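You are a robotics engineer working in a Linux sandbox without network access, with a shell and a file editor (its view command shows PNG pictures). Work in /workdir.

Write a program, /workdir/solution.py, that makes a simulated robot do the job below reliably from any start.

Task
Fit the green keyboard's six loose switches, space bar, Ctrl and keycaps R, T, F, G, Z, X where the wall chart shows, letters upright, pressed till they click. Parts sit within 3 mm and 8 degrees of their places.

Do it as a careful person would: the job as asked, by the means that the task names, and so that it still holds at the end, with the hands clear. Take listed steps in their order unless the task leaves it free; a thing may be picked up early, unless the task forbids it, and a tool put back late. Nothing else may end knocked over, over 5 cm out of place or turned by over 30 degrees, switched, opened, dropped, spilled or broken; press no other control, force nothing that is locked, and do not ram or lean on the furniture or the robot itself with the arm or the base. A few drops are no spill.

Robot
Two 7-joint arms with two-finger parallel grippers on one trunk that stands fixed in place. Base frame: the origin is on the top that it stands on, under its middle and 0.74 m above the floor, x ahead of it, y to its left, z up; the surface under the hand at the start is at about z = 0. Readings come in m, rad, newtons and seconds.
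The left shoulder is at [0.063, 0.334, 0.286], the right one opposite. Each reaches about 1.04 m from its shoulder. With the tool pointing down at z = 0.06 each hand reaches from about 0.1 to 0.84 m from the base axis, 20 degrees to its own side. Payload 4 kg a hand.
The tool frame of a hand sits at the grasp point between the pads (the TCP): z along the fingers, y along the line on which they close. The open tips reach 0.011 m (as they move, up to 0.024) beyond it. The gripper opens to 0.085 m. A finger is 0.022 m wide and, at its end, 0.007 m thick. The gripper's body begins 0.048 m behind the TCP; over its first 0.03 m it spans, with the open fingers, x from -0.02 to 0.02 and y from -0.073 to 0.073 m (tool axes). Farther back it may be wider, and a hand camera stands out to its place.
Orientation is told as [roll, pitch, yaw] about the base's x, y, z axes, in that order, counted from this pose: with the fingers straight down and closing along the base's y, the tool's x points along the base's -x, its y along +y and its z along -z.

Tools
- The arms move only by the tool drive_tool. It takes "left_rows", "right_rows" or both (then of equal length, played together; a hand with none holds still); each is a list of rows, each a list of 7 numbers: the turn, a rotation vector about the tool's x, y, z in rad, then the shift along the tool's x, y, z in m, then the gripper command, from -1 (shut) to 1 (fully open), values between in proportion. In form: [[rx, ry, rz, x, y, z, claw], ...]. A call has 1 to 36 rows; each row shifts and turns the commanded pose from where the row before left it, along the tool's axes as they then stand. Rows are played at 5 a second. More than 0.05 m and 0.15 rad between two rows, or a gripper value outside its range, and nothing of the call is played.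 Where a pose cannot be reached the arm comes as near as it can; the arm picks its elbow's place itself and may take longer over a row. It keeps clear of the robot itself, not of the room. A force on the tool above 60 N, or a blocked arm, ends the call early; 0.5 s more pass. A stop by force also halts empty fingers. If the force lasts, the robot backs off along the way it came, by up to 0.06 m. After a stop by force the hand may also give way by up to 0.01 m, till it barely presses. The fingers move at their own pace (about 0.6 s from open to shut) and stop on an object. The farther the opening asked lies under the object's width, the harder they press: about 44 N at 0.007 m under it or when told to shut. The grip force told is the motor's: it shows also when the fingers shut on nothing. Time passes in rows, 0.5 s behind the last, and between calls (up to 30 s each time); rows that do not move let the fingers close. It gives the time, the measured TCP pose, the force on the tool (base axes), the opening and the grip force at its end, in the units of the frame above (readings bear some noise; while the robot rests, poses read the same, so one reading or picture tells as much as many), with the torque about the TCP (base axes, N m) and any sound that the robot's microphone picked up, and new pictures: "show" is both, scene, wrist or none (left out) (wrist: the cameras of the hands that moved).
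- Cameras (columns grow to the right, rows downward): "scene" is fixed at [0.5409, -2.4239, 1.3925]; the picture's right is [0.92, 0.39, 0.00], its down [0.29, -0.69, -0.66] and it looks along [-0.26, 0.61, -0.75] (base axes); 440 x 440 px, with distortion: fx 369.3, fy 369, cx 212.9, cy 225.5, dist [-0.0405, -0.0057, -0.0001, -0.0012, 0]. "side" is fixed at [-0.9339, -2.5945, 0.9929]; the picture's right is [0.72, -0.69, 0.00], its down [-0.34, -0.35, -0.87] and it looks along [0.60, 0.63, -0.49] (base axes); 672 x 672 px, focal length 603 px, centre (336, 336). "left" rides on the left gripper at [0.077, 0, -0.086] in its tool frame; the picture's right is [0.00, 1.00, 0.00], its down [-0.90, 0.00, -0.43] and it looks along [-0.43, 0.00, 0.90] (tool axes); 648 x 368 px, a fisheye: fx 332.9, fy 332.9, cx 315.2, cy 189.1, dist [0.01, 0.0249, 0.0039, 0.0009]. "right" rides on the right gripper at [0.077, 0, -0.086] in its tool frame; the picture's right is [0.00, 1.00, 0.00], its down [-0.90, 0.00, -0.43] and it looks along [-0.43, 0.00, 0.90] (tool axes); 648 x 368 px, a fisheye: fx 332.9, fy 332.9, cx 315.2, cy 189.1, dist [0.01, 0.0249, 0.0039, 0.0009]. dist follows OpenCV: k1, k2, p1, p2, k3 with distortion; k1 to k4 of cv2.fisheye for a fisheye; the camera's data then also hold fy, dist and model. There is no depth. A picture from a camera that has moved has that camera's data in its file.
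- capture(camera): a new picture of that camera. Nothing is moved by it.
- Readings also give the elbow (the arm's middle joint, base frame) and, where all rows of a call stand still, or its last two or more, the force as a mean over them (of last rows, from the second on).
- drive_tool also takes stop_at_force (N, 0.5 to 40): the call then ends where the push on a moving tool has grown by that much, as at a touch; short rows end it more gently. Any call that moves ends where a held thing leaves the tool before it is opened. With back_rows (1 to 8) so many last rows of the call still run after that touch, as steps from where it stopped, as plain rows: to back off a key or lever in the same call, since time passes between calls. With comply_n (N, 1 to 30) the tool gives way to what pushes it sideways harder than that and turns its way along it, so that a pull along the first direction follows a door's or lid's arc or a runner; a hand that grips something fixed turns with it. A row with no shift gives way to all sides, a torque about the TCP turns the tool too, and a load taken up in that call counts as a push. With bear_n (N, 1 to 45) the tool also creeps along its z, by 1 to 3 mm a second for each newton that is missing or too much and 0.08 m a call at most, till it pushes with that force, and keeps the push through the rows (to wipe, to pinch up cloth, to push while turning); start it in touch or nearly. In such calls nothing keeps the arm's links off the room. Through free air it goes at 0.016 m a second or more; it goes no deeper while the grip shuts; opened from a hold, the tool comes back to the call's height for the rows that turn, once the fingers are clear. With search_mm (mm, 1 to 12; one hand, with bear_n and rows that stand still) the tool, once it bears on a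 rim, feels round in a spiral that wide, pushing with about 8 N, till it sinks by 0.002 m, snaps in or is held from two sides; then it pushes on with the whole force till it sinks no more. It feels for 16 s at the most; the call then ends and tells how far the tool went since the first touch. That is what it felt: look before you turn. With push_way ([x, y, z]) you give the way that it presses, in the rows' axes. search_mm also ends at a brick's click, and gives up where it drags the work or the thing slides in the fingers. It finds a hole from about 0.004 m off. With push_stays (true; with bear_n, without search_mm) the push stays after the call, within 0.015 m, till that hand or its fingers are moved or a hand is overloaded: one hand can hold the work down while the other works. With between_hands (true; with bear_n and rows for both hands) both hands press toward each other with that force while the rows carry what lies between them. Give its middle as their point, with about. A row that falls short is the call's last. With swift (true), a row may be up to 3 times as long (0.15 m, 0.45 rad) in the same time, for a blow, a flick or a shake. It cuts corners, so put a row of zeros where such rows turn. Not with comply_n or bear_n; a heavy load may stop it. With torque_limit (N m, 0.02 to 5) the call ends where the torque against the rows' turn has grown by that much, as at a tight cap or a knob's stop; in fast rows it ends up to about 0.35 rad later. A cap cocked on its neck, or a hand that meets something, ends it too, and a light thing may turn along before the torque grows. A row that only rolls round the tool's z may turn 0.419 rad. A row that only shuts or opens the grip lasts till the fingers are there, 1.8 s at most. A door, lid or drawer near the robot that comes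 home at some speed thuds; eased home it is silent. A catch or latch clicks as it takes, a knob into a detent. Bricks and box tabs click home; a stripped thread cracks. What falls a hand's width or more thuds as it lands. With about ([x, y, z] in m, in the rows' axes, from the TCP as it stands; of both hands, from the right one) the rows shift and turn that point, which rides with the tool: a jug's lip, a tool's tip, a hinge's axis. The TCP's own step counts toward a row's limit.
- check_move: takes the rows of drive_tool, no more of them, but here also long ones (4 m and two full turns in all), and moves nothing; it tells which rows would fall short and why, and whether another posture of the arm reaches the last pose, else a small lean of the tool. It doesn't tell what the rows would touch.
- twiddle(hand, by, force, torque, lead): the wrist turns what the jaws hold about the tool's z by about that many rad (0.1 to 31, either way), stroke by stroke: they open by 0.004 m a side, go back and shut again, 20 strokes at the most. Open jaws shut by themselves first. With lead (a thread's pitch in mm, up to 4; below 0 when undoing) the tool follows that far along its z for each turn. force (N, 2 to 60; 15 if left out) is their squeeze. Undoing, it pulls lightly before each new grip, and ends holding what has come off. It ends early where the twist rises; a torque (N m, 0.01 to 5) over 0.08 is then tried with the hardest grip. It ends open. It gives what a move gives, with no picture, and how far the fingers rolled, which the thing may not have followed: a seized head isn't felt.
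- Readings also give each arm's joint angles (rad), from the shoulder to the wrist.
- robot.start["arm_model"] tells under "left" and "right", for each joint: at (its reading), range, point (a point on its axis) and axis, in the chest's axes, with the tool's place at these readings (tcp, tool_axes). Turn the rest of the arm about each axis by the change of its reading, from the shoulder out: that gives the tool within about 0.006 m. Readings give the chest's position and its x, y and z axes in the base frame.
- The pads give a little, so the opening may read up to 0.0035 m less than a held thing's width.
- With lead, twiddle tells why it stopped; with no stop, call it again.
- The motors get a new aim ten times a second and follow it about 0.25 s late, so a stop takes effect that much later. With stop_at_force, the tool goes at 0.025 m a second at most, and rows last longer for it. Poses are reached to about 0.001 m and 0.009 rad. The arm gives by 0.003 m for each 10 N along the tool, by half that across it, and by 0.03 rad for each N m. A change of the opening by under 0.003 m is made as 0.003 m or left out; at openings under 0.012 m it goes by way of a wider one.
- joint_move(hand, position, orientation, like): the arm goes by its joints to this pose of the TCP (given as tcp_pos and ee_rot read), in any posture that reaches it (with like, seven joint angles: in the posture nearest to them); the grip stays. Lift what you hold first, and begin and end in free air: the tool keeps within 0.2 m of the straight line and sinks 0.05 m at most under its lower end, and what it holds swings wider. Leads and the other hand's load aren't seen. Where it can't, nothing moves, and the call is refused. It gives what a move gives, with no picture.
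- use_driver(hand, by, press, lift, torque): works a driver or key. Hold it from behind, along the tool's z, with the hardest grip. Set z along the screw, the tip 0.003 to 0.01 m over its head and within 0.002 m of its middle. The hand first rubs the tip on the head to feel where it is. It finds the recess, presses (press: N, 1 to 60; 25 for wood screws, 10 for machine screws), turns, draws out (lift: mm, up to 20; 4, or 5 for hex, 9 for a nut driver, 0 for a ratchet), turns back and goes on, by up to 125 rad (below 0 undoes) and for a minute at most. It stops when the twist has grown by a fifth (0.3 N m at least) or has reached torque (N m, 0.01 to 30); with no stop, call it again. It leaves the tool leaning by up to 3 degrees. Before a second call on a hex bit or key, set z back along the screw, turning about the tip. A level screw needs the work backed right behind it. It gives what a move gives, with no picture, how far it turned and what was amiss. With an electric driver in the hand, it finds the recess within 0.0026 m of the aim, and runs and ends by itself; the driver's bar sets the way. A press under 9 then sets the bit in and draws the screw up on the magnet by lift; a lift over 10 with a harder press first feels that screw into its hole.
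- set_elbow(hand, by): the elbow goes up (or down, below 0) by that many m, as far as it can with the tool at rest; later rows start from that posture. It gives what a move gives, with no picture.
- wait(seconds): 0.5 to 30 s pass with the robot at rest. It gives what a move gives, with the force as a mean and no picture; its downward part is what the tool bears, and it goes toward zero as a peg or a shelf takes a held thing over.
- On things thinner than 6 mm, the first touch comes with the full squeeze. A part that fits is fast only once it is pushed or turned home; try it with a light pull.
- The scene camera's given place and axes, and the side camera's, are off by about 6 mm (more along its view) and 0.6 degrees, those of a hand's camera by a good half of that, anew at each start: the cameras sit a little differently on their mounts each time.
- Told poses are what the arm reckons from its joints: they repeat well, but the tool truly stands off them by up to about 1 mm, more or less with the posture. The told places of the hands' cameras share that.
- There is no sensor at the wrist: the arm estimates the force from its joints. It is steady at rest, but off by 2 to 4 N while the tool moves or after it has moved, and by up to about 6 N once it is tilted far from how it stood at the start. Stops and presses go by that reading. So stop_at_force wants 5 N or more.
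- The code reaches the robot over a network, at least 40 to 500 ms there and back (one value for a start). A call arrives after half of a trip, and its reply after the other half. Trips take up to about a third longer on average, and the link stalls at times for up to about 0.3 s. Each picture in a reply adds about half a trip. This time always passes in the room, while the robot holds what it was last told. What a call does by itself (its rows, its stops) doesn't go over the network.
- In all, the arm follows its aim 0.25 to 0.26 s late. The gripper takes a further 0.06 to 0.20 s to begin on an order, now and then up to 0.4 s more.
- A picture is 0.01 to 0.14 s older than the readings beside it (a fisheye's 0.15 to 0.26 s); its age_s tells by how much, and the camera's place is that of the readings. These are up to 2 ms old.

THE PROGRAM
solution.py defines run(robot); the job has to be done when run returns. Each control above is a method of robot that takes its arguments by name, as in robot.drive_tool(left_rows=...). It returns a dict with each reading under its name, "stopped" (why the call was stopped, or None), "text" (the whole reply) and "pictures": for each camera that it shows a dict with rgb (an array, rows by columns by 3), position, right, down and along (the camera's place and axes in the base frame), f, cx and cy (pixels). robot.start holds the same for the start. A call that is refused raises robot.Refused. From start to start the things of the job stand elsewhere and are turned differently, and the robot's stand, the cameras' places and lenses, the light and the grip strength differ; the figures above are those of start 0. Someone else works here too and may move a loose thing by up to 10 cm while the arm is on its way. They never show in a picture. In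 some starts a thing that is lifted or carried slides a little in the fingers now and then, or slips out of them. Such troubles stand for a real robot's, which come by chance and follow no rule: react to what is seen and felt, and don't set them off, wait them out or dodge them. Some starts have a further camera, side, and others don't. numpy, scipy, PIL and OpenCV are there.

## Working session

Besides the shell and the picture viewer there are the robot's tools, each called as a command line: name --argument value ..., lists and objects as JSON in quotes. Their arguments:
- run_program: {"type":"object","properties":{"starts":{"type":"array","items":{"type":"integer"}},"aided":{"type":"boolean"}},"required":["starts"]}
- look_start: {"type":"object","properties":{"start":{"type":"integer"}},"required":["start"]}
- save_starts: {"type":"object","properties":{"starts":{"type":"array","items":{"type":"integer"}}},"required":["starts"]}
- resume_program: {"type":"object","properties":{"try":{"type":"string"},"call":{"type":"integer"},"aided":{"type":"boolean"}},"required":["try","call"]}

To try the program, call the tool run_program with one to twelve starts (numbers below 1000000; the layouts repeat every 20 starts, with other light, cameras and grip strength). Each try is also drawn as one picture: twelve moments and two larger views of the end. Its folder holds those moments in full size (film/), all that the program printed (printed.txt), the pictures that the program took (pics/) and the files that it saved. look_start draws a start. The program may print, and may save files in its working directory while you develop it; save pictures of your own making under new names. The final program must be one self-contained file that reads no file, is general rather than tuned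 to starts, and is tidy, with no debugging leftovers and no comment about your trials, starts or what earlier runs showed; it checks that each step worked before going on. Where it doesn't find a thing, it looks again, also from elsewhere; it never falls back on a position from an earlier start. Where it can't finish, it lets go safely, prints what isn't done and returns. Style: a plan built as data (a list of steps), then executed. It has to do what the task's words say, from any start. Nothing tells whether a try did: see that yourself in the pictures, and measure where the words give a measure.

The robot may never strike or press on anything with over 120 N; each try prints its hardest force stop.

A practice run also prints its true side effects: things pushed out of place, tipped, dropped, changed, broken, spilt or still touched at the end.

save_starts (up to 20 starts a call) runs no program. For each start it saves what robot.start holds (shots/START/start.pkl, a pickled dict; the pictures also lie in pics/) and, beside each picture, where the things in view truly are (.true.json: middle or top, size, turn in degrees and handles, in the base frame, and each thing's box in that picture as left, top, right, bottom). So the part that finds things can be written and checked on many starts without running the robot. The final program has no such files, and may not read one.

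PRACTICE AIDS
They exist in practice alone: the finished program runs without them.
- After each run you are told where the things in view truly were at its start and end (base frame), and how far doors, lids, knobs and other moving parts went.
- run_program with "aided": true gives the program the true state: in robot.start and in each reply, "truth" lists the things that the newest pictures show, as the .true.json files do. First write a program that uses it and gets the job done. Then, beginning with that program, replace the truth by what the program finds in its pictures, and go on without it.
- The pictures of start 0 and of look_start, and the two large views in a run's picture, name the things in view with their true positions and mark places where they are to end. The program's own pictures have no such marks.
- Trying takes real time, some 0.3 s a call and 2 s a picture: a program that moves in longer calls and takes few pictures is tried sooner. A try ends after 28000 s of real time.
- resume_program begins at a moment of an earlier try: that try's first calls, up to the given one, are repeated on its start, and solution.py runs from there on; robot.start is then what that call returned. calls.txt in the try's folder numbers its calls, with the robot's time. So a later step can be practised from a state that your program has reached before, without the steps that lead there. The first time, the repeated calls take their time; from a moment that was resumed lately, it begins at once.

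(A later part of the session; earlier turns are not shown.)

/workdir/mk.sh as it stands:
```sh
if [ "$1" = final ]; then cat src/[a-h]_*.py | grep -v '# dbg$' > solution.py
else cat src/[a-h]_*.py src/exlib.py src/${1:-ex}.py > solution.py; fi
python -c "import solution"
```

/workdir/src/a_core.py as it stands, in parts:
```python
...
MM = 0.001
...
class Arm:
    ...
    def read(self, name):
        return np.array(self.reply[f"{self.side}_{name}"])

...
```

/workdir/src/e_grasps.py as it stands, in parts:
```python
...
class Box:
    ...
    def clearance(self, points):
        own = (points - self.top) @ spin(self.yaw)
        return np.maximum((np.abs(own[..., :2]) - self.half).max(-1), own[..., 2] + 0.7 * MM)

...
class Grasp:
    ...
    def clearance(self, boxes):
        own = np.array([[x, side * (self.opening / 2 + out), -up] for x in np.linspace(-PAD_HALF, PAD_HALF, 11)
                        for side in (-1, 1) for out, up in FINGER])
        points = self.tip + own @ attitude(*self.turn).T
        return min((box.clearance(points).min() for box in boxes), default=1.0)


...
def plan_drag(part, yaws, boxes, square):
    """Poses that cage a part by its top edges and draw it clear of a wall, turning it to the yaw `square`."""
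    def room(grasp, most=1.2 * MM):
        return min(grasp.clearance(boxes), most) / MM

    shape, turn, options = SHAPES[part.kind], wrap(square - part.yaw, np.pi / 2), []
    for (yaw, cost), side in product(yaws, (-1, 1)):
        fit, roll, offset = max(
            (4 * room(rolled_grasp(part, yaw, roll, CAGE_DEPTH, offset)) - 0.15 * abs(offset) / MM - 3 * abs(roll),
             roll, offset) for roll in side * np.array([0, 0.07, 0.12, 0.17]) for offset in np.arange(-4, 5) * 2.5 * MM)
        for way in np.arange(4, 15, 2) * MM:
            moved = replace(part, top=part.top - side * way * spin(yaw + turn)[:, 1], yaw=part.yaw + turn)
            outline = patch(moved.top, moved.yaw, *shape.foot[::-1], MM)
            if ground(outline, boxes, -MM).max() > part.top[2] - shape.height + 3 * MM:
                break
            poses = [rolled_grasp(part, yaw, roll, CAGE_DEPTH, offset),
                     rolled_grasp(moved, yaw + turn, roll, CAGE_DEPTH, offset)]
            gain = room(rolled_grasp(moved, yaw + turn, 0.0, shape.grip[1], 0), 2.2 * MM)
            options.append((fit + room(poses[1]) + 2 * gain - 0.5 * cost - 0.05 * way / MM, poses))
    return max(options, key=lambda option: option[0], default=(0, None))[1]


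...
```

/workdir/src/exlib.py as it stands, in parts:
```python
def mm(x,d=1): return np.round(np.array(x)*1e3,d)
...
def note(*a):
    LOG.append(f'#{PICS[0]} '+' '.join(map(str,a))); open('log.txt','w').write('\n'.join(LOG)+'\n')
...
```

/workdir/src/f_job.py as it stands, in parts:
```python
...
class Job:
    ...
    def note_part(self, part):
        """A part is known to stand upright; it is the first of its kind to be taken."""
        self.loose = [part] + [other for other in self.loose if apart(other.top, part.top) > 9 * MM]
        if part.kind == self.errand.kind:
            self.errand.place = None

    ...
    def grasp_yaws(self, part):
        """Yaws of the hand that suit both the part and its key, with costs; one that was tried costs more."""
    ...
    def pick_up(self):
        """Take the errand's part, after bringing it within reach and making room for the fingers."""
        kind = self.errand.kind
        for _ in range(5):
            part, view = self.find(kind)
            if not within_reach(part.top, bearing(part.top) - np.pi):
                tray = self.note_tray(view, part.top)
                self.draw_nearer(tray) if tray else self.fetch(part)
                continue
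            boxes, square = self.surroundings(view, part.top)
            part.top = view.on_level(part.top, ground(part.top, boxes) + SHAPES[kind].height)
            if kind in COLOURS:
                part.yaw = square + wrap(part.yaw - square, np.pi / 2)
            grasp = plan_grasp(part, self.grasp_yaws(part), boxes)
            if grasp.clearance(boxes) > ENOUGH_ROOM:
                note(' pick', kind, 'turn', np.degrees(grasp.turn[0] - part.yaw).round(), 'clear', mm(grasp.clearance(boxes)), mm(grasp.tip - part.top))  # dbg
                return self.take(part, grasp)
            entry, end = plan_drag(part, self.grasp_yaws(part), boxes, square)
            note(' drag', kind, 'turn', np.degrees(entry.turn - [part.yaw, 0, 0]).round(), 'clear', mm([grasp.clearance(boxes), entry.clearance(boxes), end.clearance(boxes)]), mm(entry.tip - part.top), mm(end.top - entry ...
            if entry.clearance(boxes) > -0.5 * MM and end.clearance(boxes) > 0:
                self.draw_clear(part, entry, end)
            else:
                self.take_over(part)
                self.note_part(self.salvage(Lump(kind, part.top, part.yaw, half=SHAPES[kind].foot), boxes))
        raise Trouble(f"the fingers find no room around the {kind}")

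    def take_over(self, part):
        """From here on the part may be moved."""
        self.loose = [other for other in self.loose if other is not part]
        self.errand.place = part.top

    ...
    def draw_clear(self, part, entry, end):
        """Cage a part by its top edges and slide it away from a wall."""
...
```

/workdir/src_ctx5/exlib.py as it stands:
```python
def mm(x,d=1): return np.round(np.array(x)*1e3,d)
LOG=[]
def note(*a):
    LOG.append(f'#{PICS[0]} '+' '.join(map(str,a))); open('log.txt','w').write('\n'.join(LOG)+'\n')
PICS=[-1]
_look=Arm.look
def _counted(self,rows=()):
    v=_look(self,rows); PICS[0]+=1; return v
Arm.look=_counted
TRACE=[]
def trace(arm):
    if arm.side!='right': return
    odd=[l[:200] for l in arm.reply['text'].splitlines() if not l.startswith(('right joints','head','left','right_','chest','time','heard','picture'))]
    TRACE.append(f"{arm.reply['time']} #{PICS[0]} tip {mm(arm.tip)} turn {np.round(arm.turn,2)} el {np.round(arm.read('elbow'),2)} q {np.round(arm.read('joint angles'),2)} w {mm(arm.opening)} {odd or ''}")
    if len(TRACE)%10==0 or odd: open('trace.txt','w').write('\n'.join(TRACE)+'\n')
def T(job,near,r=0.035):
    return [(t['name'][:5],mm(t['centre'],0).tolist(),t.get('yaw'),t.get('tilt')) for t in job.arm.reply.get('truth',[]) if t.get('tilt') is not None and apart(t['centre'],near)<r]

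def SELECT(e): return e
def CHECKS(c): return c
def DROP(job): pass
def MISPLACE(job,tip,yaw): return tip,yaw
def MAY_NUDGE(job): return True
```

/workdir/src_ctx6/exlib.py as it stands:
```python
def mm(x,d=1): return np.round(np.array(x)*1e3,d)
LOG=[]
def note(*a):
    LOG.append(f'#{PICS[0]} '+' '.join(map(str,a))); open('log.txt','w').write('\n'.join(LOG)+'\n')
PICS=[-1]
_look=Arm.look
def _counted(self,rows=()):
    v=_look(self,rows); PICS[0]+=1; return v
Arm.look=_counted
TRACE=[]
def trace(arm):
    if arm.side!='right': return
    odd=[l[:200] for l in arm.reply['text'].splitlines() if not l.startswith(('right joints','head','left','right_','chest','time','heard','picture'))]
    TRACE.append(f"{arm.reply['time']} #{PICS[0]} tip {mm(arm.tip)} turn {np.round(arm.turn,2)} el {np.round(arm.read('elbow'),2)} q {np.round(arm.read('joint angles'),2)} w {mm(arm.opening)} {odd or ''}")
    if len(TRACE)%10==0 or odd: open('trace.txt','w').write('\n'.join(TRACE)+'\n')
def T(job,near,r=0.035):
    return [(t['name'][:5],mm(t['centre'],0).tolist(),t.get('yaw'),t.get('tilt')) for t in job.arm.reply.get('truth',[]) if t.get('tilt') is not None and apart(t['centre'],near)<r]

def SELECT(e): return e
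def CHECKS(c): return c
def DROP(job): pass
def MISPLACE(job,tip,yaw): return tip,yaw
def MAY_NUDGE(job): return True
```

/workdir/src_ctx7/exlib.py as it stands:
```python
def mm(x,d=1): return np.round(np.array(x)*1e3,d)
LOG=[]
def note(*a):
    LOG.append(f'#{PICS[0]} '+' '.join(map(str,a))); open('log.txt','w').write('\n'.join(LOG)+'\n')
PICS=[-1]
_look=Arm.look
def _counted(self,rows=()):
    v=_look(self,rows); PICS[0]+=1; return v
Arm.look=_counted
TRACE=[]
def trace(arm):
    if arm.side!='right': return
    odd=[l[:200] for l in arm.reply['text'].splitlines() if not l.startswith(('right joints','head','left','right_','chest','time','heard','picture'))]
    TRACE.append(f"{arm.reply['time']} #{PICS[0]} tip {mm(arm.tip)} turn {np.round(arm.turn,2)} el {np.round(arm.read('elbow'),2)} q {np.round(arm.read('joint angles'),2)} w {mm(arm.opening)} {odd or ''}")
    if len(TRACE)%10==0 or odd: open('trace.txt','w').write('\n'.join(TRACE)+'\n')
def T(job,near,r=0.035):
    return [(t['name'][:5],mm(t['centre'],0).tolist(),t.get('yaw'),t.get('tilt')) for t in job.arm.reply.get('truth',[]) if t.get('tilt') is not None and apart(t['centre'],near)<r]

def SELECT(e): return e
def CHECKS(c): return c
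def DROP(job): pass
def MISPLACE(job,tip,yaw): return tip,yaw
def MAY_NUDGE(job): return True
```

```bash
cd /workdir && python - <<'E'
s=open('src/e_grasps.py').read()
s=s.replace('''    """Poses that cage a part by its top edges and draw it clear of a wall, turning it to the yaw `square`."""''','''    """Two poses that cage a part by its top edges and draw it clear of a wall, turning it to the yaw `square`."""''')
s=s.replace('''            options.append((fit + room(poses[1]) + 2 * gain - 0.5 * cost - 0.05 * way / MM, poses))
''','''            if room(poses[0]) > -0.5 and room(poses[1]) > 0:
                options.append((fit + room(poses[1]) + 2 * gain - 0.5 * cost - 0.05 * way / MM, poses))
''')
s=s.replace("default=(0, None))[1]","default=(0, []))[1]")
open('src/e_grasps.py','w').write(s)
s=open('src/f_job.py').read()
old=s[s.index("            entry, end = plan_drag"):s.index("            else:\n                self.take_over(part)\n                self.note_part(self.salvage")]
new='''            poses = plan_drag(part, self.grasp_yaws(part), boxes, square)
            if poses:
                entry, end = poses; note(' drag', kind, 'turn', np.degrees(entry.turn - [part.yaw, 0, 0]).round(), 'clear', mm([grasp.clearance(boxes), entry.clearance(boxes), end.clearance(boxes)]), mm(entry.tip - part.top), mm(end.top - entry.top))  # dbg
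                self.draw_clear(part, *poses)
'''
s=s.replace(old,new)
open('src/f_job.py','w').write(s)
E
grep -A14 "== R R" runs/025_start103*/log.txt | cut -c1-250; grep -A14 "== R R" runs/025_start107*/log.txt | cut -c1-250; sh mk.sh && python chk.py | tail -20
```

```text
#64 == R R 0 724.7
#65  seen R ('R', 0.92)
#68  pick R seen-shift [-0.1 -0.6 -0.5] turn [-90.   0.   0.] clear [0.5 1.8]
#68   in [ 0.7  0.5 -0.5] 2.9
#68   in2 [0.2 0.3 0.8] 1.0 16.8
#68   shut [0.3 0.2 0.7] 16.4 18.9
#69   kb 0.21 [0.4 0.2]
#69   hold [ 4.7 -0.2 -4.9] [ 7.8  0.  -4.9] 0.62 -0.011
#70   hold [ 4.7 -0.2 -4.9] [ 7.9  0.1 -4.9] 0.7 -0.051
#71   hold [ 4.7 -0.2 -4.9] [ 8.  -0.  -4.9] 0.43 -0.098
#71   set [ 0.6 -0.1  0. ] -1.4
#72   kb 0.27 [-0.1 -0.1]
#72   on key ('R', 0.93, [0.0, 0.3], 2.3)
#72   press heard: snap [(16.9, 5.4), (16.8, 9.6), (16.6, 13.0), (15.6, 16.5)]
#72 == T T 0 821.3
#67 == R R 0 649.2
#68  seen R ('R', 0.92)
#71  pick R seen-shift [-0.1 -0.  -0.2] turn [-90.   0.   0.] clear [-0.2  1.1]
#71   in [-0.7  0.3 -0.4] 7.9
#71   in2 [ 0.3  0.  -1.7] 8.6 17.5
#71 TROUBLE something is in the fingers' way [332.7 181.7  10.9] 
#71 == R R 1 688.7
#72  astray [332.7 186.4  13.6] ('R', 0.92, [332.1, 185.5, 13.6]) []
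#73  seen R ('R', 0.92)
#74  pick R seen-shift [-0.2  0.1  0.1] turn [0. 0. 0.] clear [0.5 2.1]
#74   in [-0.7 -0.2 -0.3] 5.9
#74   in2 [-1.2  0.1 -2.3] 9.4 17.3
#74 TROUBLE something is in the fingers' way [332.9 177.4  11.8] 
#74 == R R 2 727.0
#75  astray [331.7 177.4  13.6] ('R', 0.92, [331.0, 175.3, 13.6]) []
#76  seen R ('R', 0.92)
#77  pick R seen-shift [ 0.6  0.2 -0.1] turn [0. 0. 0.] clear [0.4 2.1]
#77   in [-0.4  0.2 -0.4] 7.4
#77   in2 [-0.1  0.7 -2.6] 10.7 16.3
#77 TROUBLE something is in the fingers' way [331.3 167.8  11.9] 
#77 == R R 3 763.0
#78  astray [331.2 167.2  13.6] ('R', 0.93, [331.0, 166.3, 13.6]) []
#80   grab [-0.4 -0.3  0.7] [-89.   0.   0.] 24.3 5.6 False
#80 TROUBLE the jaws closed on nothing [330.6 166.1  13.9] 
#80 == R R 4 792.6
#81  astray [331.2 167.2  13.6] ('R', 0.93, [331.0, 166.5, 13.6]) []
#82  seen R ('R', 0.94)
#83  pick R seen-shift [ 0.   0.3 -0.3] turn [-90.   0.  -4.] clear [1.5 0.7]
#83   in [-0.   0.5  0.1] 1.9
#83   in2 [-0.3  0.4  0.5] 0.9 16.8
#83   shut [-0.   0.1 -0.5] 16.1 17.3
#84   kb 0.2 [0.7 0.5]
#84   hold [ 0.  -0.1 -3.7] [ 0.   0.  -3.7] 0.84 -0.001
#84   set [-0.2  0.5  0.1] 0.1
#85   kb 0.29 [-0.5 -0.1]
#85   on key ('R', 0.93, [-0.2, -0.3], 1.0)
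#85   press heard: snap [(16.8, 8.4), (16.6, 12.1), (16.4, 15.6), (15.3, 17.9)]
#85 == T T 0 850.8
#86  seen T None
undefined kind top
unused whole patterns
unused ring socket_edges
unused eye fit_outline
unused colour chart_marks
unused key tints
unused paper tints
unused wall tray_boxes
unused z relief
unused total relief
unused shade slopes
unused grid find_lumps
unused cost grasp_yaws
[1088, 1295, 1457, 1461, 1540, 1661, 1748, 1846, 1955] 2021
```

```bash
cd /workdir && rm -rf src_ctx8 && cp -r src src_ctx8 && sh mk.sh ex_drop
```

```text
(no output)
```

run_program --starts '[143,144,145,146,152,153,154,155,156,157,158,159]' --aided true

```text
start 143: the program ran to its end; ended at 2165 s after 1567 calls; force stops 0; side effects: blue keycap tipped; blue keycap was pushed out of place; blue keycap came off; picture: runs/028_start143/film.png
truly, at the start (base frame, m): red key switch middle [0.387, -0.013, 0.01], turned -133.0 degrees; red key switch middle [0.383, -0.047, 0.01], turned -111.0 degrees; red key switch middle [0.38, -0.079, 0.01], turned -100.0 degrees; red key switch middle [0.419, -0.017, 0.01], turned -83.0 degrees; brown key switch middle [0.416, -0.048, 0.01], turned -86.0 degrees; brown key switch middle [0.411, -0.084, 0.01], turned -89.0 degrees; letter keycap middle [0.393, 0.18, 0.009], turned -69.0 degrees; letter keycap middle [0.392, 0.144, 0.009], turned -95.0 degrees; letter keycap middle [0.392, 0.111, 0.009], turned -74.0 degrees; letter keycap middle [0.427, 0.18, 0.009], turned -89.0 degrees; letter keycap middle [0.429, 0.145, 0.009], turned -73.0 degrees; letter keycap middle [0.427, 0.109, 0.009], turned -80.0 degrees; space bar middle [0.216, -0.218, 0.005], turned 51.0 degrees; control keycap middle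 [0.356, -0.191, 0.005], turned 108.0 degrees; kettle lid middle [0.611, 0.354, 0.215], turned to -0.0 degrees (shut 0.0, open 82.0); kettle switch middle [0.513, 0.302, 0.038], turned to 0.0 degrees (shut 0.0, open 14.0)
truly, at the end (base frame, m): red key switch middle [0.388, -0.013, 0.01], turned -133.0 degrees; red key switch middle [0.409, -0.234, 0.008], turned -2.0 degrees; red key switch middle [0.381, -0.079, 0.01], turned -100.0 degrees; red key switch middle [0.42, -0.018, 0.01], turned -84.0 degrees; brown key switch middle [0.416, -0.048, 0.01], turned -87.0 degrees; brown key switch middle [0.412, -0.084, 0.01], turned -89.0 degrees; letter keycap middle [0.29, 0.098, 0.028], turned -90.0 degrees; letter keycap middle [0.392, 0.144, 0.009], turned -95.0 degrees; letter keycap middle [0.392, 0.112, 0.009], turned -73.0 degrees; letter keycap middle [0.428, 0.18, 0.009], turned -89.0 degrees; letter keycap middle [0.429, 0.145, 0.009], turned -73.0 degrees; letter keycap middle [0.427, 0.109, 0.009], turned -80.0 degrees; space bar middle [0.216, -0.218, 0.005], turned 51.0 degrees; control keycap middle [0.356, -0.191, 0.005], turned 108.0 degrees; home key socket middle [0.319, -0.101, 0.007], slid to -0.0 (shut 0.0, open 0.0); page up key socket middle [0.3, -0.102, 0.007], slid to -0.0 (shut 0.0, open 0.0)
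truly, parts that move: kettle lid turns from 0 (shut) to 82 (open) degrees: -0 at the start, -0 to -0 on the way, -0 at the end; kettle switch turns from 0 (shut) to 14 (open) degrees: 0 at the start, 0 to 0 on the way, 0 at the end; home key socket slides from 0 (shut) to 0 (open) mm: -0 at the start, -0 to -0 on the way, -0 at the end; right key socket slides from 0 (shut) to 0 (open) mm: -0 at the start, -0 to -0 on the way, -0 at the end; end key socket slides from 0 (shut) to 0 (open) mm: -0 at the start, -0 to -0 on the way, -0 at the end; back key socket slides from 0 (shut) to 0 (open) mm: -0 at the start, -0 to -0 on the way, -0 at the end; quote key socket slides from 0 (shut) to 0 (open) mm: -0 at the start, -0 to -0 on the way, -0 at the end; close bracket key socket slides from 0 (shut) to 0 (open) mm: -0 at the start, -0 to -0 on the way, -0 at the end
fit the R keycap: dropped
fit the red switch on 0: dropped
fit the red switch on 0: the fingers cannot get down the sides of the fallen part
fit the red switch on 0: the jaws closed on nothing
fit the red switch on 0: the red does not come to stand upright
fit the red switch on 0: the red does not come to stand upright
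Not done: fit the red switch on 0

start 144: the program ran to its end; ended at 1662 s after 875 calls; force stops 0; side effects: none; picture: runs/028_start144/film.png
truly, at the start (base frame, m): red key switch middle [0.382, 0.013, 0.01], turned -120.0 degrees; red key switch middle [0.384, -0.021, 0.01], turned -99.0 degrees; red key switch middle [0.388, -0.053, 0.01], turned -88.0 degrees; red key switch middle [0.414, 0.015, 0.01], turned -71.0 degrees; brown key switch middle [0.417, -0.015, 0.01], turned -74.0 degrees; brown key switch middle [0.42, -0.051, 0.01], turned -76.0 degrees; letter keycap middle [0.382, 0.167, 0.009], turned -67.0 degrees; letter keycap middle [0.382, 0.131, 0.009], turned -93.0 degrees; letter keycap middle [0.383, 0.099, 0.009], turned -72.0 degrees; letter keycap middle [0.417, 0.168, 0.009], turned -87.0 degrees; letter keycap middle [0.419, 0.133, 0.009], turned -71.0 degrees; letter keycap middle [0.418, 0.097, 0.009], turned -78.0 degrees; space bar middle [0.381, -0.203, 0.005], turned 90.0 degrees; control keycap middle [0.279, -0.306, 0.005], turned 53.0 degrees; keycap middle [0.52, -0.08, 0.028], turned -81.0 degrees; keycap middle [0.515, -0.05, 0.028], turned -81.0 degrees
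truly, at the end (base frame, m): red key switch middle [0.315, -0.006, 0.014], turned 93.0 degrees; red key switch middle [0.384, -0.021, 0.01], turned -99.0 degrees; red key switch middle [0.389, -0.053, 0.01], turned -88.0 degrees; red key switch middle [0.414, 0.016, 0.01], turned -71.0 degrees; brown key switch middle [0.417, -0.015, 0.01], turned -74.0 degrees; brown key switch middle [0.42, -0.051, 0.01], turned -77.0 degrees; letter keycap middle [0.291, 0.097, 0.028], turned -85.0 degrees; letter keycap middle [0.292, 0.078, 0.028], turned -88.0 degrees; letter keycap middle [0.384, 0.1, 0.009], turned -71.0 degrees; letter keycap middle [0.416, 0.169, 0.009], turned -86.0 degrees; letter keycap middle [0.418, 0.135, 0.009], turned -71.0 degrees; letter keycap middle [0.418, 0.098, 0.009], turned -77.0 degrees; space bar middle [0.381, -0.203, 0.005], turned 90.0 degrees; control keycap middle [0.279, -0.306, 0.005], turned 53.0 degrees; home key socket middle [0.319, -0.101, 0.007], slid to -0.0 (shut 0.0, open 0.0); page up key socket middle [0.3, -0.102, 0.007], slid to -0.0 (shut 0.0, open 0.0)
truly, parts that move: home key socket slides from 0 (shut) to 0 (open) mm: -0 at the start, -0 to -0 on the way, -0 at the end; right key socket slides from 0 (shut) to 0 (open) mm: -0 at the start, -0 to -0 on the way, -0 at the end; end key socket slides from 0 (shut) to 0 (open) mm: -0 at the start, -0 to -0 on the way, -0 at the end; back key socket slides from 0 (shut) to 0 (open) mm: -0 at the start, -0 to -0 on the way, -0 at the end; backslash key socket slides from 0 (shut) to 0 (open) mm: -0 at the start, -0 to -0 on the way, -0 at the end; quote key socket slides from 0 (shut) to 0 (open) mm: -0 at the start, -0 to -0 on the way, -0 at the end; shift key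 socket slides from 0 (shut) to 0 (open) mm: -0 at the start, -0 to -0 on the way, -0 at the end; switch stem slides from 0 (shut) to 3 (open) mm: -0 at the start, -0 to 3.2 on the way, -0 at the end
fit the R keycap: dropped
fit the red switch on 0: dropped
fit the T keycap: dropped
All parts are fitted.

start 145: the program ran to its end; ended at 1605 s after 813 calls; force stops 0; side effects: none; picture: runs/028_start145/film.png
truly, at the start (base frame, m): red key switch middle [0.335, -0.026, 0.01], turned -115.0 degrees; red key switch middle [0.341, -0.061, 0.01], turned -93.0 degrees; red key switch middle [0.349, -0.092, 0.01], turned -82.0 degrees; red key switch middle [0.367, -0.021, 0.01], turned -65.0 degrees; brown key switch middle [0.373, -0.051, 0.01], turned -68.0 degrees; brown key switch middle [0.38, -0.087, 0.01], turned -71.0 degrees; letter keycap middle [0.327, 0.175, 0.009], turned -68.0 degrees; letter keycap middle [0.327, 0.139, 0.009], turned -94.0 degrees; letter keycap middle [0.328, 0.106, 0.009], turned -73.0 degrees; letter keycap middle [0.362, 0.175, 0.009], turned -88.0 degrees; letter keycap middle [0.364, 0.14, 0.009], turned -73.0 degrees; letter keycap middle [0.362, 0.104, 0.009], turned -79.0 degrees; space bar middle [0.245, -0.249, 0.005], turned -45.0 degrees; control keycap middle [0.319, -0.165, 0.005], turned 132.0 degrees; kettle lid middle [0.561, 0.354, 0.215], turned to -0.0 degrees (shut 0.0, open 82.0); kettle middle [0.56, 0.326, 0.114], turned -90.0 degrees
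truly, at the end (base frame, m): red key switch middle [0.265, -0.005, 0.014], turned 93.0 degrees; red key switch middle [0.342, -0.059, 0.01], turned -92.0 degrees; red key switch middle [0.35, -0.091, 0.01], turned -81.0 degrees; red key switch middle [0.367, -0.019, 0.01], turned -64.0 degrees; brown key switch middle [0.373, -0.049, 0.01], turned -67.0 degrees; brown key switch middle [0.378, -0.075, 0.01], turned -60.0 degrees; letter keycap middle [0.394, -0.088, 0.009], turned 172.0 degrees; letter keycap middle [0.242, 0.08, 0.028], turned -87.0 degrees; letter keycap middle [0.34, 0.109, 0.009], turned -73.0 degrees; letter keycap middle [0.375, 0.178, 0.009], turned -88.0 degrees; letter keycap middle [0.377, 0.143, 0.009], turned -73.0 degrees; letter keycap middle [0.375, 0.107, 0.009], turned -79.0 degrees; space bar middle [0.245, -0.249, 0.005], turned -45.0 degrees; control keycap middle [0.179, 0.179, 0.028], turned -91.0 degrees; home key socket middle [0.27, -0.1, 0.007], slid to -0.0 (shut 0.0, open 0.0); back key socket middle [0.269, -0.071, 0.007], slid to -0.0 (shut 0.0, open 0.0)
truly, parts that move: kettle lid turns from 0 (shut) to 82 (open) degrees: -0 at the start, -0 to -0 on the way, -0 at the end; desk fan vanes turns from 0 (shut) to 180 (open) degrees: 0 at the start, 0 to 0 on the way, 0 at the end; page up key socket slides from 0 (shut) to 0 (open) mm: -0 at the start, -0 to -0 on the way, -0 at the end; page down key socket slides from 0 (shut) to 0 (open) mm: -0 at the start, -0 to -0 on the way, -0 at the end; switch stem slides from 0 (shut) to 3 (open) mm: -0 at the start, -0 to 3.2 on the way, -0 at the end; back key socket slides from 0 (shut) to 0 (open) mm: -0 at the start, -0 to -0 on the way, -0 at the end; backslash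 key socket slides from 0 (shut) to 0 (open) mm: -0 at the start, -0 to -0 on the way, -0 at the end; quote key socket slides from 0 (shut) to 0 (open) mm: -0 at the start, -0 to -0 on the way, -0 at the end
fit the R keycap: dropped
fit the R keycap: the right arm stopped: stopped in row 12 (right hand): the held thing left the tool
fit the R keycap: the jaws closed on nothing
fit the R keycap: the right arm stopped: stopped in row 2 (right hand): the held thing left the tool
fit the R keycap: the jaws closed on nothing
fit the red switch on 0: the jaws did not close on the part
fit the red switch on 0: dropped
fit the red switch on 0: the right arm stopped: stopped in row 5 (right hand): the held thing left the tool
fit the T keycap: the right arm stopped: stopped in row 1 (right hand): the held thing left the tool
fit the T keycap: dropped
fit the Ctrl keycap: dropped
Not done: fit the R keycap

start 146: the program ran to its end; ended at 1665 s after 677 calls; force stops 0; side effects: teaspoon was pushed out of place; picture: runs/028_start146/film.png
truly, at the start (base frame, m): red key switch middle [0.386, -0.007, 0.01], turned -127.0 degrees; red key switch middle [0.385, -0.041, 0.01], turned -105.0 degrees; red key switch middle [0.386, -0.074, 0.01], turned -94.0 degrees; red key switch middle [0.419, -0.008, 0.01], turned -78.0 degrees; brown key switch middle [0.418, -0.039, 0.01], turned -81.0 degrees; brown key switch middle [0.417, -0.075, 0.01], turned -83.0 degrees; letter keycap middle [0.382, 0.145, 0.009], turned -71.0 degrees; letter keycap middle [0.38, 0.109, 0.009], turned -96.0 degrees; letter keycap middle [0.38, 0.077, 0.009], turned -75.0 degrees; letter keycap middle [0.417, 0.144, 0.009], turned -91.0 degrees; letter keycap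 middle [0.417, 0.109, 0.009], turned -75.0 degrees; letter keycap middle [0.414, 0.073, 0.009], turned -81.0 degrees; space bar middle [0.239, -0.323, 0.005], turned -97.0 degrees; control keycap middle [0.259, -0.176, 0.005], turned 153.0 degrees; kettle lid middle [0.611, 0.354, 0.215], turned to -0.0 degrees (shut 0.0, open 82.0); kettle switch middle [0.513, 0.302, 0.038], turned to 0.0 degrees (shut 0.0, open 14.0)
truly, at the end (base frame, m): red key switch middle [0.315, -0.005, 0.014], turned -87.0 degrees; red key switch middle [0.385, -0.041, 0.01], turned -105.0 degrees; red key switch middle [0.386, -0.073, 0.01], turned -94.0 degrees; red key switch middle [0.419, -0.008, 0.01], turned -78.0 degrees; brown key switch middle [0.418, -0.039, 0.01], turned -81.0 degrees; brown key switch middle [0.418, -0.075, 0.01], turned -83.0 degrees; letter keycap middle [0.291, 0.098, 0.028], turned -87.0 degrees; letter keycap middle [0.338, 0.093, 0.005], turned -92.0 degrees; letter keycap middle [0.381, 0.076, 0.009], turned -75.0 degrees; letter keycap middle [0.418, 0.143, 0.009], turned -91.0 degrees; letter keycap middle [0.418, 0.108, 0.009], turned -75.0 degrees; letter keycap middle [0.415, 0.072, 0.009], turned -82.0 degrees; space bar middle [0.239, -0.323, 0.005], turned -97.0 degrees; control keycap middle [0.259, -0.176, 0.005], turned 153.0 degrees; teaspoon middle [0.351, -0.124, 0.018], turned -38.0 degrees; home key socket middle [0.32, -0.1, 0.007], slid to -0.0 (shut 0.0, open 0.0)
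truly, parts that move: kettle lid turns from 0 (shut) to 82 (open) degrees: -0 at the start, -0 to -0 on the way, -0 at the end; kettle switch turns from 0 (shut) to 14 (open) degrees: 0 at the start, 0 to 0 on the way, 0 at the end; home key socket slides from 0 (shut) to 0 (open) mm: -0 at the start, -0 to -0 on the way, -0 at the end; right key socket slides from 0 (shut) to 0 (open) mm: -0 at the start, -0 to -0 on the way, -0 at the end; end key socket slides from 0 (shut) to 0 (open) mm: -0 at the start, -0 to -0 on the way, -0 at the end; switch stem slides from 0 (shut) to 3 (open) mm: -0 at the start, -0 to -0 on the way, -0 at the end; back key socket slides from 0 (shut) to 0 (open) mm: -0 at the start, -0 to -0 on the way, -0 at the end; backslash key socket slides from 0 (shut) to 0 (open) mm: -0 at the start, -0 to -0 on the way, -0 at the end
fit the R keycap: dropped
fit the red switch on 0: dropped
fit the T keycap: dropped
fit the T keycap: the jaws closed on nothing
fit the T keycap: the fingers cannot get down the sides of the fallen part
fit the T keycap: the right arm stopped: stopped in row 2 (right hand): the held thing left the tool
fit the T keycap: the right arm stopped: stopped in row 2 (right hand): the held thing left the tool
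Not done: fit the T keycap

start 152: the program ran to its end; ended at 2028 s after 1299 calls; force stops 0; side effects: none; picture: runs/028_start152/film.png
truly, at the start (base frame, m): red key switch middle [0.336, 0.031, 0.01], turned -123.0 degrees; red key switch middle [0.337, -0.004, 0.01], turned -102.0 degrees; red key switch middle [0.339, -0.036, 0.01], turned -91.0 degrees; red key switch middle [0.368, 0.031, 0.01], turned -74.0 degrees; brown key switch middle [0.369, 0.0, 0.01], turned -77.0 degrees; brown key switch middle [0.371, -0.036, 0.01], turned -79.0 degrees; letter keycap middle [0.338, 0.173, 0.009], turned -69.0 degrees; letter keycap middle [0.337, 0.137, 0.009], turned -94.0 degrees; letter keycap middle [0.338, 0.105, 0.009], turned -73.0 degrees; letter keycap middle [0.373, 0.173, 0.009], turned -89.0 degrees; letter keycap middle [0.374, 0.138, 0.009], turned -73.0 degrees; letter keycap middle [0.373, 0.102, 0.009], turned -79.0 degrees; space bar middle [0.222, -0.207, 0.005], turned -157.0 degrees; control keycap middle [0.176, -0.128, 0.005], turned -36.0 degrees; kettle lid middle [0.561, 0.404, 0.215], turned to -0.0 degrees (shut 0.0, open 82.0); lid middle [0.66, 0.2, 0.21], turned -90.0 degrees
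truly, at the end (base frame, m): red key switch middle [0.376, -0.173, 0.006], turned -47.0 degrees; red key switch middle [0.338, -0.021, 0.012], turned 135.0 degrees; red key switch middle [0.339, -0.04, 0.01], turned -90.0 degrees; red key switch middle [0.373, 0.026, 0.01], turned -92.0 degrees; brown key switch middle [0.369, 0.0, 0.01], turned -77.0 degrees; brown key switch middle [0.371, -0.036, 0.01], turned -79.0 degrees; letter keycap middle [0.242, 0.148, 0.028], turned -88.0 degrees; letter keycap middle [0.243, 0.129, 0.028], turned -87.0 degrees; letter keycap middle [0.337, 0.107, 0.009], turned -72.0 degrees; letter keycap middle [0.371, 0.176, 0.009], turned -88.0 degrees; letter keycap middle [0.373, 0.141, 0.009], turned -72.0 degrees; letter keycap middle [0.372, 0.105, 0.009], turned -78.0 degrees; space bar middle [0.222, -0.207, 0.005], turned -157.0 degrees; control keycap middle [0.18, 0.228, 0.028], turned -90.0 degrees; home key socket middle [0.271, -0.05, 0.007], slid to -0.0 (shut 0.0, open 0.0); page up key socket middle [0.252, -0.051, 0.007], slid to -0.0 (shut 0.0, open 0.0)
truly, parts that move: kettle lid turns from 0 (shut) to 82 (open) degrees: -0 at the start, -0 to -0 on the way, -0 at the end; desk fan vanes turns from 0 (shut) to 180 (open) degrees: 0 at the start, 0 to 0 on the way, 0 at the end; page up key socket slides from 0 (shut) to 0 (open) mm: -0 at the start, -0 to -0 on the way, -0 at the end; page down key socket slides from 0 (shut) to 0 (open) mm: -0 at the start, -0 to -0 on the way, -0 at the end; switch stem slides from 0 (shut) to 3 (open) mm: -0 at the start, -0 to 3.2 on the way, -0 at the end; back key socket slides from 0 (shut) to 0 (open) mm: -0 at the start, -0 to -0 on the way, -0 at the end; backslash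 key socket slides from 0 (shut) to 0 (open) mm: -0 at the start, -0 to -0 on the way, -0 at the end; quote key socket slides from 0 (shut) to 0 (open) mm: -0 at the start, -0 to -0 on the way, -0 at the end
fit the R keycap: dropped
fit the red switch on 0: dropped
fit the red switch on 0: the jaws closed on nothing
fit the red switch on 0: the fingers cannot get down the sides of the fallen part
fit the red switch on 0: the jaws closed on nothing
fit the red switch on 0: the jaws closed on nothing
fit the T keycap: dropped
fit the Ctrl keycap: dropped
fit the red switch on -: dropped
fit the red switch on -: the red does not come to stand upright
fit the red switch on -: the switch does not sink into the socket of -
Not done: fit the red switch on 0; fit the red switch on -

start 153: the program ran to its end; ended at 1533 s after 1050 calls; force stops 0; side effects: none; picture: runs/028_start153/film.png
truly, at the start (base frame, m): red key switch middle [0.385, 0.054, 0.01], turned -122.0 degrees; red key switch middle [0.386, 0.02, 0.01], turned -101.0 degrees; red key switch middle [0.389, -0.013, 0.01], turned -90.0 degrees; red key switch middle [0.417, 0.055, 0.01], turned -73.0 degrees; brown key switch middle [0.419, 0.025, 0.01], turned -76.0 degrees; brown key switch middle [0.421, -0.012, 0.01], turned -78.0 degrees; letter keycap middle [0.383, 0.237, 0.009], turned -61.0 degrees; letter keycap middle [0.387, 0.201, 0.009], turned -87.0 degrees; letter keycap middle [0.392, 0.169, 0.009], turned -66.0 degrees; letter keycap middle [0.418, 0.241, 0.009], turned -81.0 degrees; letter keycap middle [0.423, 0.207, 0.009], turned -66.0 degrees; letter keycap middle [0.426, 0.171, 0.009], turned -72.0 degrees; space bar middle [0.397, -0.151,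 0.005], turned -40.0 degrees; control keycap middle [0.233, -0.24, 0.005], turned 151.0 degrees; kettle lid middle [0.611, 0.404, 0.215], turned to -0.0 degrees (shut 0.0, open 82.0); keycap middle [0.52, -0.03, 0.028], turned -81.0 degrees
truly, at the end (base frame, m): red key switch middle [0.381, 0.052, 0.01], turned -125.0 degrees; red key switch middle [0.316, 0.025, 0.014], turned -87.0 degrees; red key switch middle [0.39, -0.01, 0.01], turned -90.0 degrees; red key switch middle [0.419, 0.058, 0.01], turned -69.0 degrees; brown key switch middle [0.419, 0.027, 0.01], turned -76.0 degrees; brown key switch middle [0.421, -0.009, 0.01], turned -78.0 degrees; letter keycap middle [0.291, 0.148, 0.028], turned -87.0 degrees; letter keycap middle [0.292, 0.129, 0.028], turned -87.0 degrees; letter keycap middle [0.392, 0.17, 0.009], turned -66.0 degrees; letter keycap middle [0.418, 0.242, 0.009], turned -81.0 degrees; letter keycap middle [0.424, 0.208, 0.009], turned -66.0 degrees; letter keycap middle [0.427, 0.172, 0.009], turned -72.0 degrees; space bar middle [0.397, -0.151, 0.005], turned -40.0 degrees; control keycap middle [0.233, -0.24, 0.005], turned 151.0 degrees; home key socket middle [0.32, -0.051, 0.007], slid to -0.0 (shut 0.0, open 0.0); page up key socket middle [0.301, -0.052, 0.007], slid to -0.0 (shut 0.0, open 0.0)
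truly, parts that move: kettle lid turns from 0 (shut) to 82 (open) degrees: -0 at the start, -0 to -0 on the way, -0 at the end; desk fan vanes turns from 0 (shut) to 180 (open) degrees: 0 at the start, 0 to 0 on the way, 0 at the end; right key socket slides from 0 (shut) to 0 (open) mm: -0 at the start, -0 to -0 on the way, -0 at the end; end key socket slides from 0 (shut) to 0 (open) mm: -0 at the start, -0 to -0 on the way, -0 at the end; back key socket slides from 0 (shut) to 0 (open) mm: -0 at the start, -0 to -0 on the way, -0 at the end; backslash key socket slides from 0 (shut) to 0 (open) mm: -0 at the start, -0 to -0 on the way, -0 at the end; quote key socket slides from 0 (shut) to 0 (open) mm: -0 at the start, -0 to -0 on the way, -0 at the end; close bracket key socket slides from 0 (shut) to 0 (open) mm: -0 at the start, -0 to -0 on the way, -0 at the end
fit the R keycap: dropped
fit the R keycap: the jaws closed on nothing
fit the red switch on -: dropped
fit the red switch on -: the right arm stopped: stopped in row 2 (right hand): the held thing left the tool
fit the red switch on -: the jaws did not close on the part
fit the T keycap: dropped
All parts are fitted.

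start 154: the program ran to its end; ended at 2238 s after 1223 calls; force stops 0; side effects: blue keycap tipped; blue keycap was pushed out of place; blue keycap came off; picture: runs/028_start154/film.png
truly, at the start (base frame, m): red key switch middle [0.388, 0.019, 0.01], turned -118.0 degrees; red key switch middle [0.392, -0.015, 0.01], turned -96.0 degrees; red key switch middle [0.398, -0.047, 0.01], turned -85.0 degrees; red key switch middle [0.42, 0.023, 0.01], turned -69.0 degrees; brown key switch middle [0.424, -0.007, 0.01], turned -72.0 degrees; brown key switch middle [0.429, -0.043, 0.01], turned -74.0 degrees; letter keycap middle [0.381, 0.169, 0.009], turned -70.0 degrees; letter keycap middle [0.379, 0.133, 0.009], turned -96.0 degrees; letter keycap middle [0.379, 0.101, 0.009], turned -75.0 degrees; letter keycap middle [0.416, 0.168, 0.009], turned -90.0 degrees; letter keycap middle [0.416, 0.133, 0.009], turned -75.0 degrees; letter keycap middle [0.414, 0.097, 0.009], turned -81.0 degrees; space bar middle [0.349, -0.217, 0.005], turned 128.0 degrees; control keycap middle [0.365, -0.129, 0.005], turned 86.0 degrees; kettle lid middle [0.611, 0.355, 0.215], turned to -0.0 degrees (shut 0.0, open 82.0); kettle middle [0.61, 0.327, 0.114], turned -90.0 degrees
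truly, at the end (base frame, m): red key switch middle [0.418, -0.118, 0.006], turned 142.0 degrees; red key switch middle [0.392, -0.015, 0.01], turned -96.0 degrees; red key switch middle [0.398, -0.047, 0.01], turned -85.0 degrees; red key switch middle [0.42, 0.023, 0.01], turned -69.0 degrees; brown key switch middle [0.424, -0.007, 0.01], turned -72.0 degrees; brown key switch middle [0.43, -0.043, 0.01], turned -74.0 degrees; letter keycap middle [0.291, 0.098, 0.028], turned -85.0 degrees; letter keycap middle [0.378, 0.137, 0.009], turned -95.0 degrees; letter keycap middle [0.378, 0.105, 0.009], turned -74.0 degrees; letter keycap middle [0.273, 0.073, 0.028], turned -88.0 degrees; letter keycap middle [0.415, 0.138, 0.009], turned -74.0 degrees; letter keycap middle [0.413, 0.102, 0.009], turned -80.0 degrees; space bar middle [0.349, -0.217, 0.005], turned 128.0 degrees; control keycap middle [0.23, 0.178, 0.028], turned -90.0 degrees; home key socket middle [0.32, -0.1, 0.007], slid to -0.0 (shut 0.0, open 0.0); page up key socket middle [0.301, -0.101, 0.007], slid to -0.0 (shut 0.0, open 0.0)
truly, parts that move: kettle lid turns from 0 (shut) to 82 (open) degrees: -0 at the start, -0 to -0 on the way, -0 at the end; home key socket slides from 0 (shut) to 0 (open) mm: -0 at the start, -0 to -0 on the way, -0 at the end; right key socket slides from 0 (shut) to 0 (open) mm: -0 at the start, -0 to -0 on the way, -0 at the end; end key socket slides from 0 (shut) to 0 (open) mm: -0 at the start, -0 to -0 on the way, -0 at the end; switch stem slides from 0 (shut) to 3 (open) mm: -0 at the start, -0 to 3.2 on the way, -0 at the end; back key socket slides from 0 (shut) to 0 (open) mm: -0 at the start, -0 to -0 on the way, -0 at the end; backslash key socket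 slides from 0 (shut) to 0 (open) mm: -0 at the start, -0 to -0 on the way, -0 at the end; quote key socket slides from 0 (shut) to 0 (open) mm: -0 at the start, -0 to -0 on the way, -0 at the end
fit the R keycap: dropped
fit the red switch on -: dropped
fit the red switch on -: the right arm stopped: stopped in row 9 (right hand): the held thing left the tool
fit the red switch on -: the right arm stopped: stopped in row 8 (right hand): the held thing left the tool
fit the red switch on -: the fingers cannot get down the sides of the fallen part
fit the red switch on -: the fingers cannot get down the sides of the fallen part
fit the G keycap: dropped
fit the Ctrl keycap: dropped
fit the red switch on Back: dropped
fit the red switch on Back: the red does not come to stand upright
Not done: fit the red switch on -; fit the red switch on Back

start 155: the program ran to its end; ended at 1690 s after 1104 calls; force stops 0; side effects: none; picture: runs/028_start155/film.png
truly, at the start (base frame, m): red key switch middle [0.4, -0.013, 0.01], turned -132.0 degrees; red key switch middle [0.396, -0.048, 0.01], turned -110.0 degrees; red key switch middle [0.394, -0.08, 0.01], turned -99.0 degrees; red key switch middle [0.433, -0.018, 0.01], turned -83.0 degrees; brown key switch middle [0.429, -0.048, 0.01], turned -86.0 degrees; brown key switch middle [0.425, -0.084, 0.01], turned -88.0 degrees; letter keycap middle [0.389, 0.162, 0.009], turned -73.0 degrees; letter keycap middle [0.386, 0.126, 0.009], turned -99.0 degrees; letter keycap middle [0.384, 0.094, 0.009], turned -78.0 degrees; letter keycap middle [0.424, 0.159, 0.009], turned -93.0 degrees; letter keycap middle [0.423, 0.124, 0.009], turned -77.0 degrees; letter keycap middle [0.418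, 0.088, 0.009], turned -84.0 degrees; space bar middle [0.287, -0.212, 0.005], turned 65.0 degrees; control keycap middle [0.324, -0.347, 0.005], turned 83.0 degrees; keycap middle [0.52, -0.08, 0.028], turned -81.0 degrees; kettle lid middle [0.611, 0.355, 0.215], turned to -0.0 degrees (shut 0.0, open 82.0)
truly, at the end (base frame, m): red key switch middle [0.4, -0.014, 0.01], turned -132.0 degrees; red key switch middle [0.317, -0.045, 0.014], turned -177.0 degrees; red key switch middle [0.394, -0.081, 0.01], turned -99.0 degrees; red key switch middle [0.432, -0.018, 0.01], turned -83.0 degrees; brown key switch middle [0.429, -0.048, 0.01], turned -86.0 degrees; brown key switch middle [0.425, -0.085, 0.01], turned -88.0 degrees; letter keycap middle [0.291, 0.096, 0.028], turned -87.0 degrees; letter keycap middle [0.292, 0.077, 0.028], turned -88.0 degrees; letter keycap middle [0.381, 0.1, 0.009], turned -75.0 degrees; letter keycap middle [0.419, 0.166, 0.009], turned -90.0 degrees; letter keycap middle [0.419, 0.132, 0.009], turned -75.0 degrees; letter keycap middle [0.416, 0.096, 0.009], turned -81.0 degrees; space bar middle [0.287, -0.212, 0.005], turned 65.0 degrees; control keycap middle [0.324, -0.347, 0.005], turned 83.0 degrees; home key socket middle [0.319, -0.102, 0.007], slid to -0.0 (shut 0.0, open 0.0); page up key socket middle [0.3, -0.103, 0.007], slid to -0.0 (shut 0.0, open 0.0)
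truly, parts that move: kettle lid turns from 0 (shut) to 82 (open) degrees: -0 at the start, -0 to -0 on the way, -0 at the end; home key socket slides from 0 (shut) to 0 (open) mm: -0 at the start, -0 to -0 on the way, -0 at the end; right key socket slides from 0 (shut) to 0 (open) mm: -0 at the start, -0 to -0 on the way, -0 at the end; end key socket slides from 0 (shut) to 0 (open) mm: -0 at the start, -0 to -0 on the way, -0 at the end; back key socket slides from 0 (shut) to 0 (open) mm: -0 at the start, -0 to -0 on the way, -0 at the end; backslash key socket slides from 0 (shut) to 0 (open) mm: -0 at the start, -0 to -0 on the way, -0 at the end; quote key socket slides from 0 (shut) to 0 (open) mm: -0 at the start, -0 to -0 on the way, -0 at the end; shift key socket slides from 0 (shut) to 0 (open) mm: -0 at the start, -0 to -0 on the way, -0 at the end
fit the R keycap: the fingers find no room around the R
fit the R keycap: dropped
fit the R keycap: the right arm stopped: stopped in row 2 (right hand): the held thing left the tool
fit the red switch on =: dropped
fit the T keycap: the right arm stopped: stopped in row 1 (right hand): the held thing left the tool
fit the T keycap: dropped
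All parts are fitted.

start 156: the program ran to its end; ended at 1612 s after 1123 calls; force stops 0; side effects: none; picture: runs/028_start156/film.png
truly, at the start (base frame, m): red key switch middle [0.339, 0.054, 0.01], turned -119.0 degrees; red key switch middle [0.342, 0.02, 0.01], turned -97.0 degrees; red key switch middle [0.347, -0.012, 0.01], turned -86.0 degrees; red key switch middle [0.371, 0.057, 0.01], turned -70.0 degrees; brown key switch middle [0.374, 0.027, 0.01], turned -73.0 degrees; brown key switch middle [0.379, -0.009, 0.01], turned -75.0 degrees; letter keycap middle [0.339, 0.207, 0.009], turned -69.0 degrees; letter keycap middle [0.338, 0.171, 0.009], turned -95.0 degrees; letter keycap middle [0.339, 0.139, 0.009], turned -74.0 degrees; letter keycap middle [0.374, 0.207, 0.009], turned -89.0 degrees; letter keycap middle [0.375, 0.172, 0.009], turned -73.0 degrees; letter keycap middle [0.373, 0.136, 0.009], turned -80.0 degrees; space bar middle [0.243, -0.214, 0.005], turned -173.0 degrees; control keycap middle [0.352, -0.099, 0.005], turned 108.0 degrees; kettle lid middle [0.561, 0.404, 0.215], turned to -0.0 degrees (shut 0.0, open 82.0); lid middle [0.66, 0.2, 0.21], turned -90.0 degrees
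truly, at the end (base frame, m): red key switch middle [0.266, 0.026, 0.014], turned 3.0 degrees; red key switch middle [0.341, 0.022, 0.01], turned -97.0 degrees; red key switch middle [0.346, -0.01, 0.01], turned -86.0 degrees; red key switch middle [0.37, 0.06, 0.01], turned -70.0 degrees; brown key switch middle [0.27, -0.05, 0.014], turned -87.0 degrees; brown key switch middle [0.246, 0.053, 0.014], turned -177.0 degrees; letter keycap middle [0.241, 0.148, 0.028], turned -88.0 degrees; letter keycap middle [0.242, 0.129, 0.028], turned -88.0 degrees; letter keycap middle [0.223, 0.143, 0.028], turned -88.0 degrees; letter keycap middle [0.374, 0.208, 0.009], turned -88.0 degrees; letter keycap middle [0.375, 0.173, 0.009], turned -73.0 degrees; letter keycap middle [0.373, 0.137, 0.009], turned -79.0 degrees; space bar middle [0.186, 0.11, 0.028], turned -90.0 degrees; control keycap middle [0.352, -0.099, 0.005], turned 108.0 degrees; home key socket middle [0.27, -0.05, 0.007], slid to -0.0 (shut 0.0, open 0.0); page up key socket middle [0.251, -0.051, 0.007], slid to -0.0 (shut 0.0, open 0.0)
truly, parts that move: kettle lid turns from 0 (shut) to 82 (open) degrees: -0 at the start, -0 to -0 on the way, -0 at the end; desk fan vanes turns from 0 (shut) to 180 (open) degrees: 0 at the start, 0 to 0 on the way, 0 at the end; page up key socket slides from 0 (shut) to 0 (open) mm: -0 at the start, -0 to -0 on the way, -0 at the end; page down key socket slides from 0 (shut) to 0 (open) mm: -0 at the start, -0 to -0 on the way, -0 at the end; switch stem slides from 0 (shut) to 3 (open) mm: -0 at the start, -0 to 3.2 on the way, -0 at the end; back key socket slides from 0 (shut) to 0 (open) mm: -0 at the start, -0 to -0 on the way, -0 at the end; backslash key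 socket slides from 0 (shut) to 0 (open) mm: -0 at the start, -0 to -0 on the way, -0 at the end; quote key socket slides from 0 (shut) to 0 (open) mm: -0 at the start, -0 to -0 on the way, -0 at the end
fit the R keycap: dropped
fit the red switch on -: dropped
fit the T keycap: dropped
fit the Space keycap: dropped
fit the brown switch on Home: dropped
fit the F keycap: dropped
fit the brown switch on O: dropped
All parts are fitted.

start 157: the program ran to its end; ended at 1845 s after 1163 calls; force stops 0; side effects: keycap rack was pushed out of place; picture: runs/028_start157/film.png
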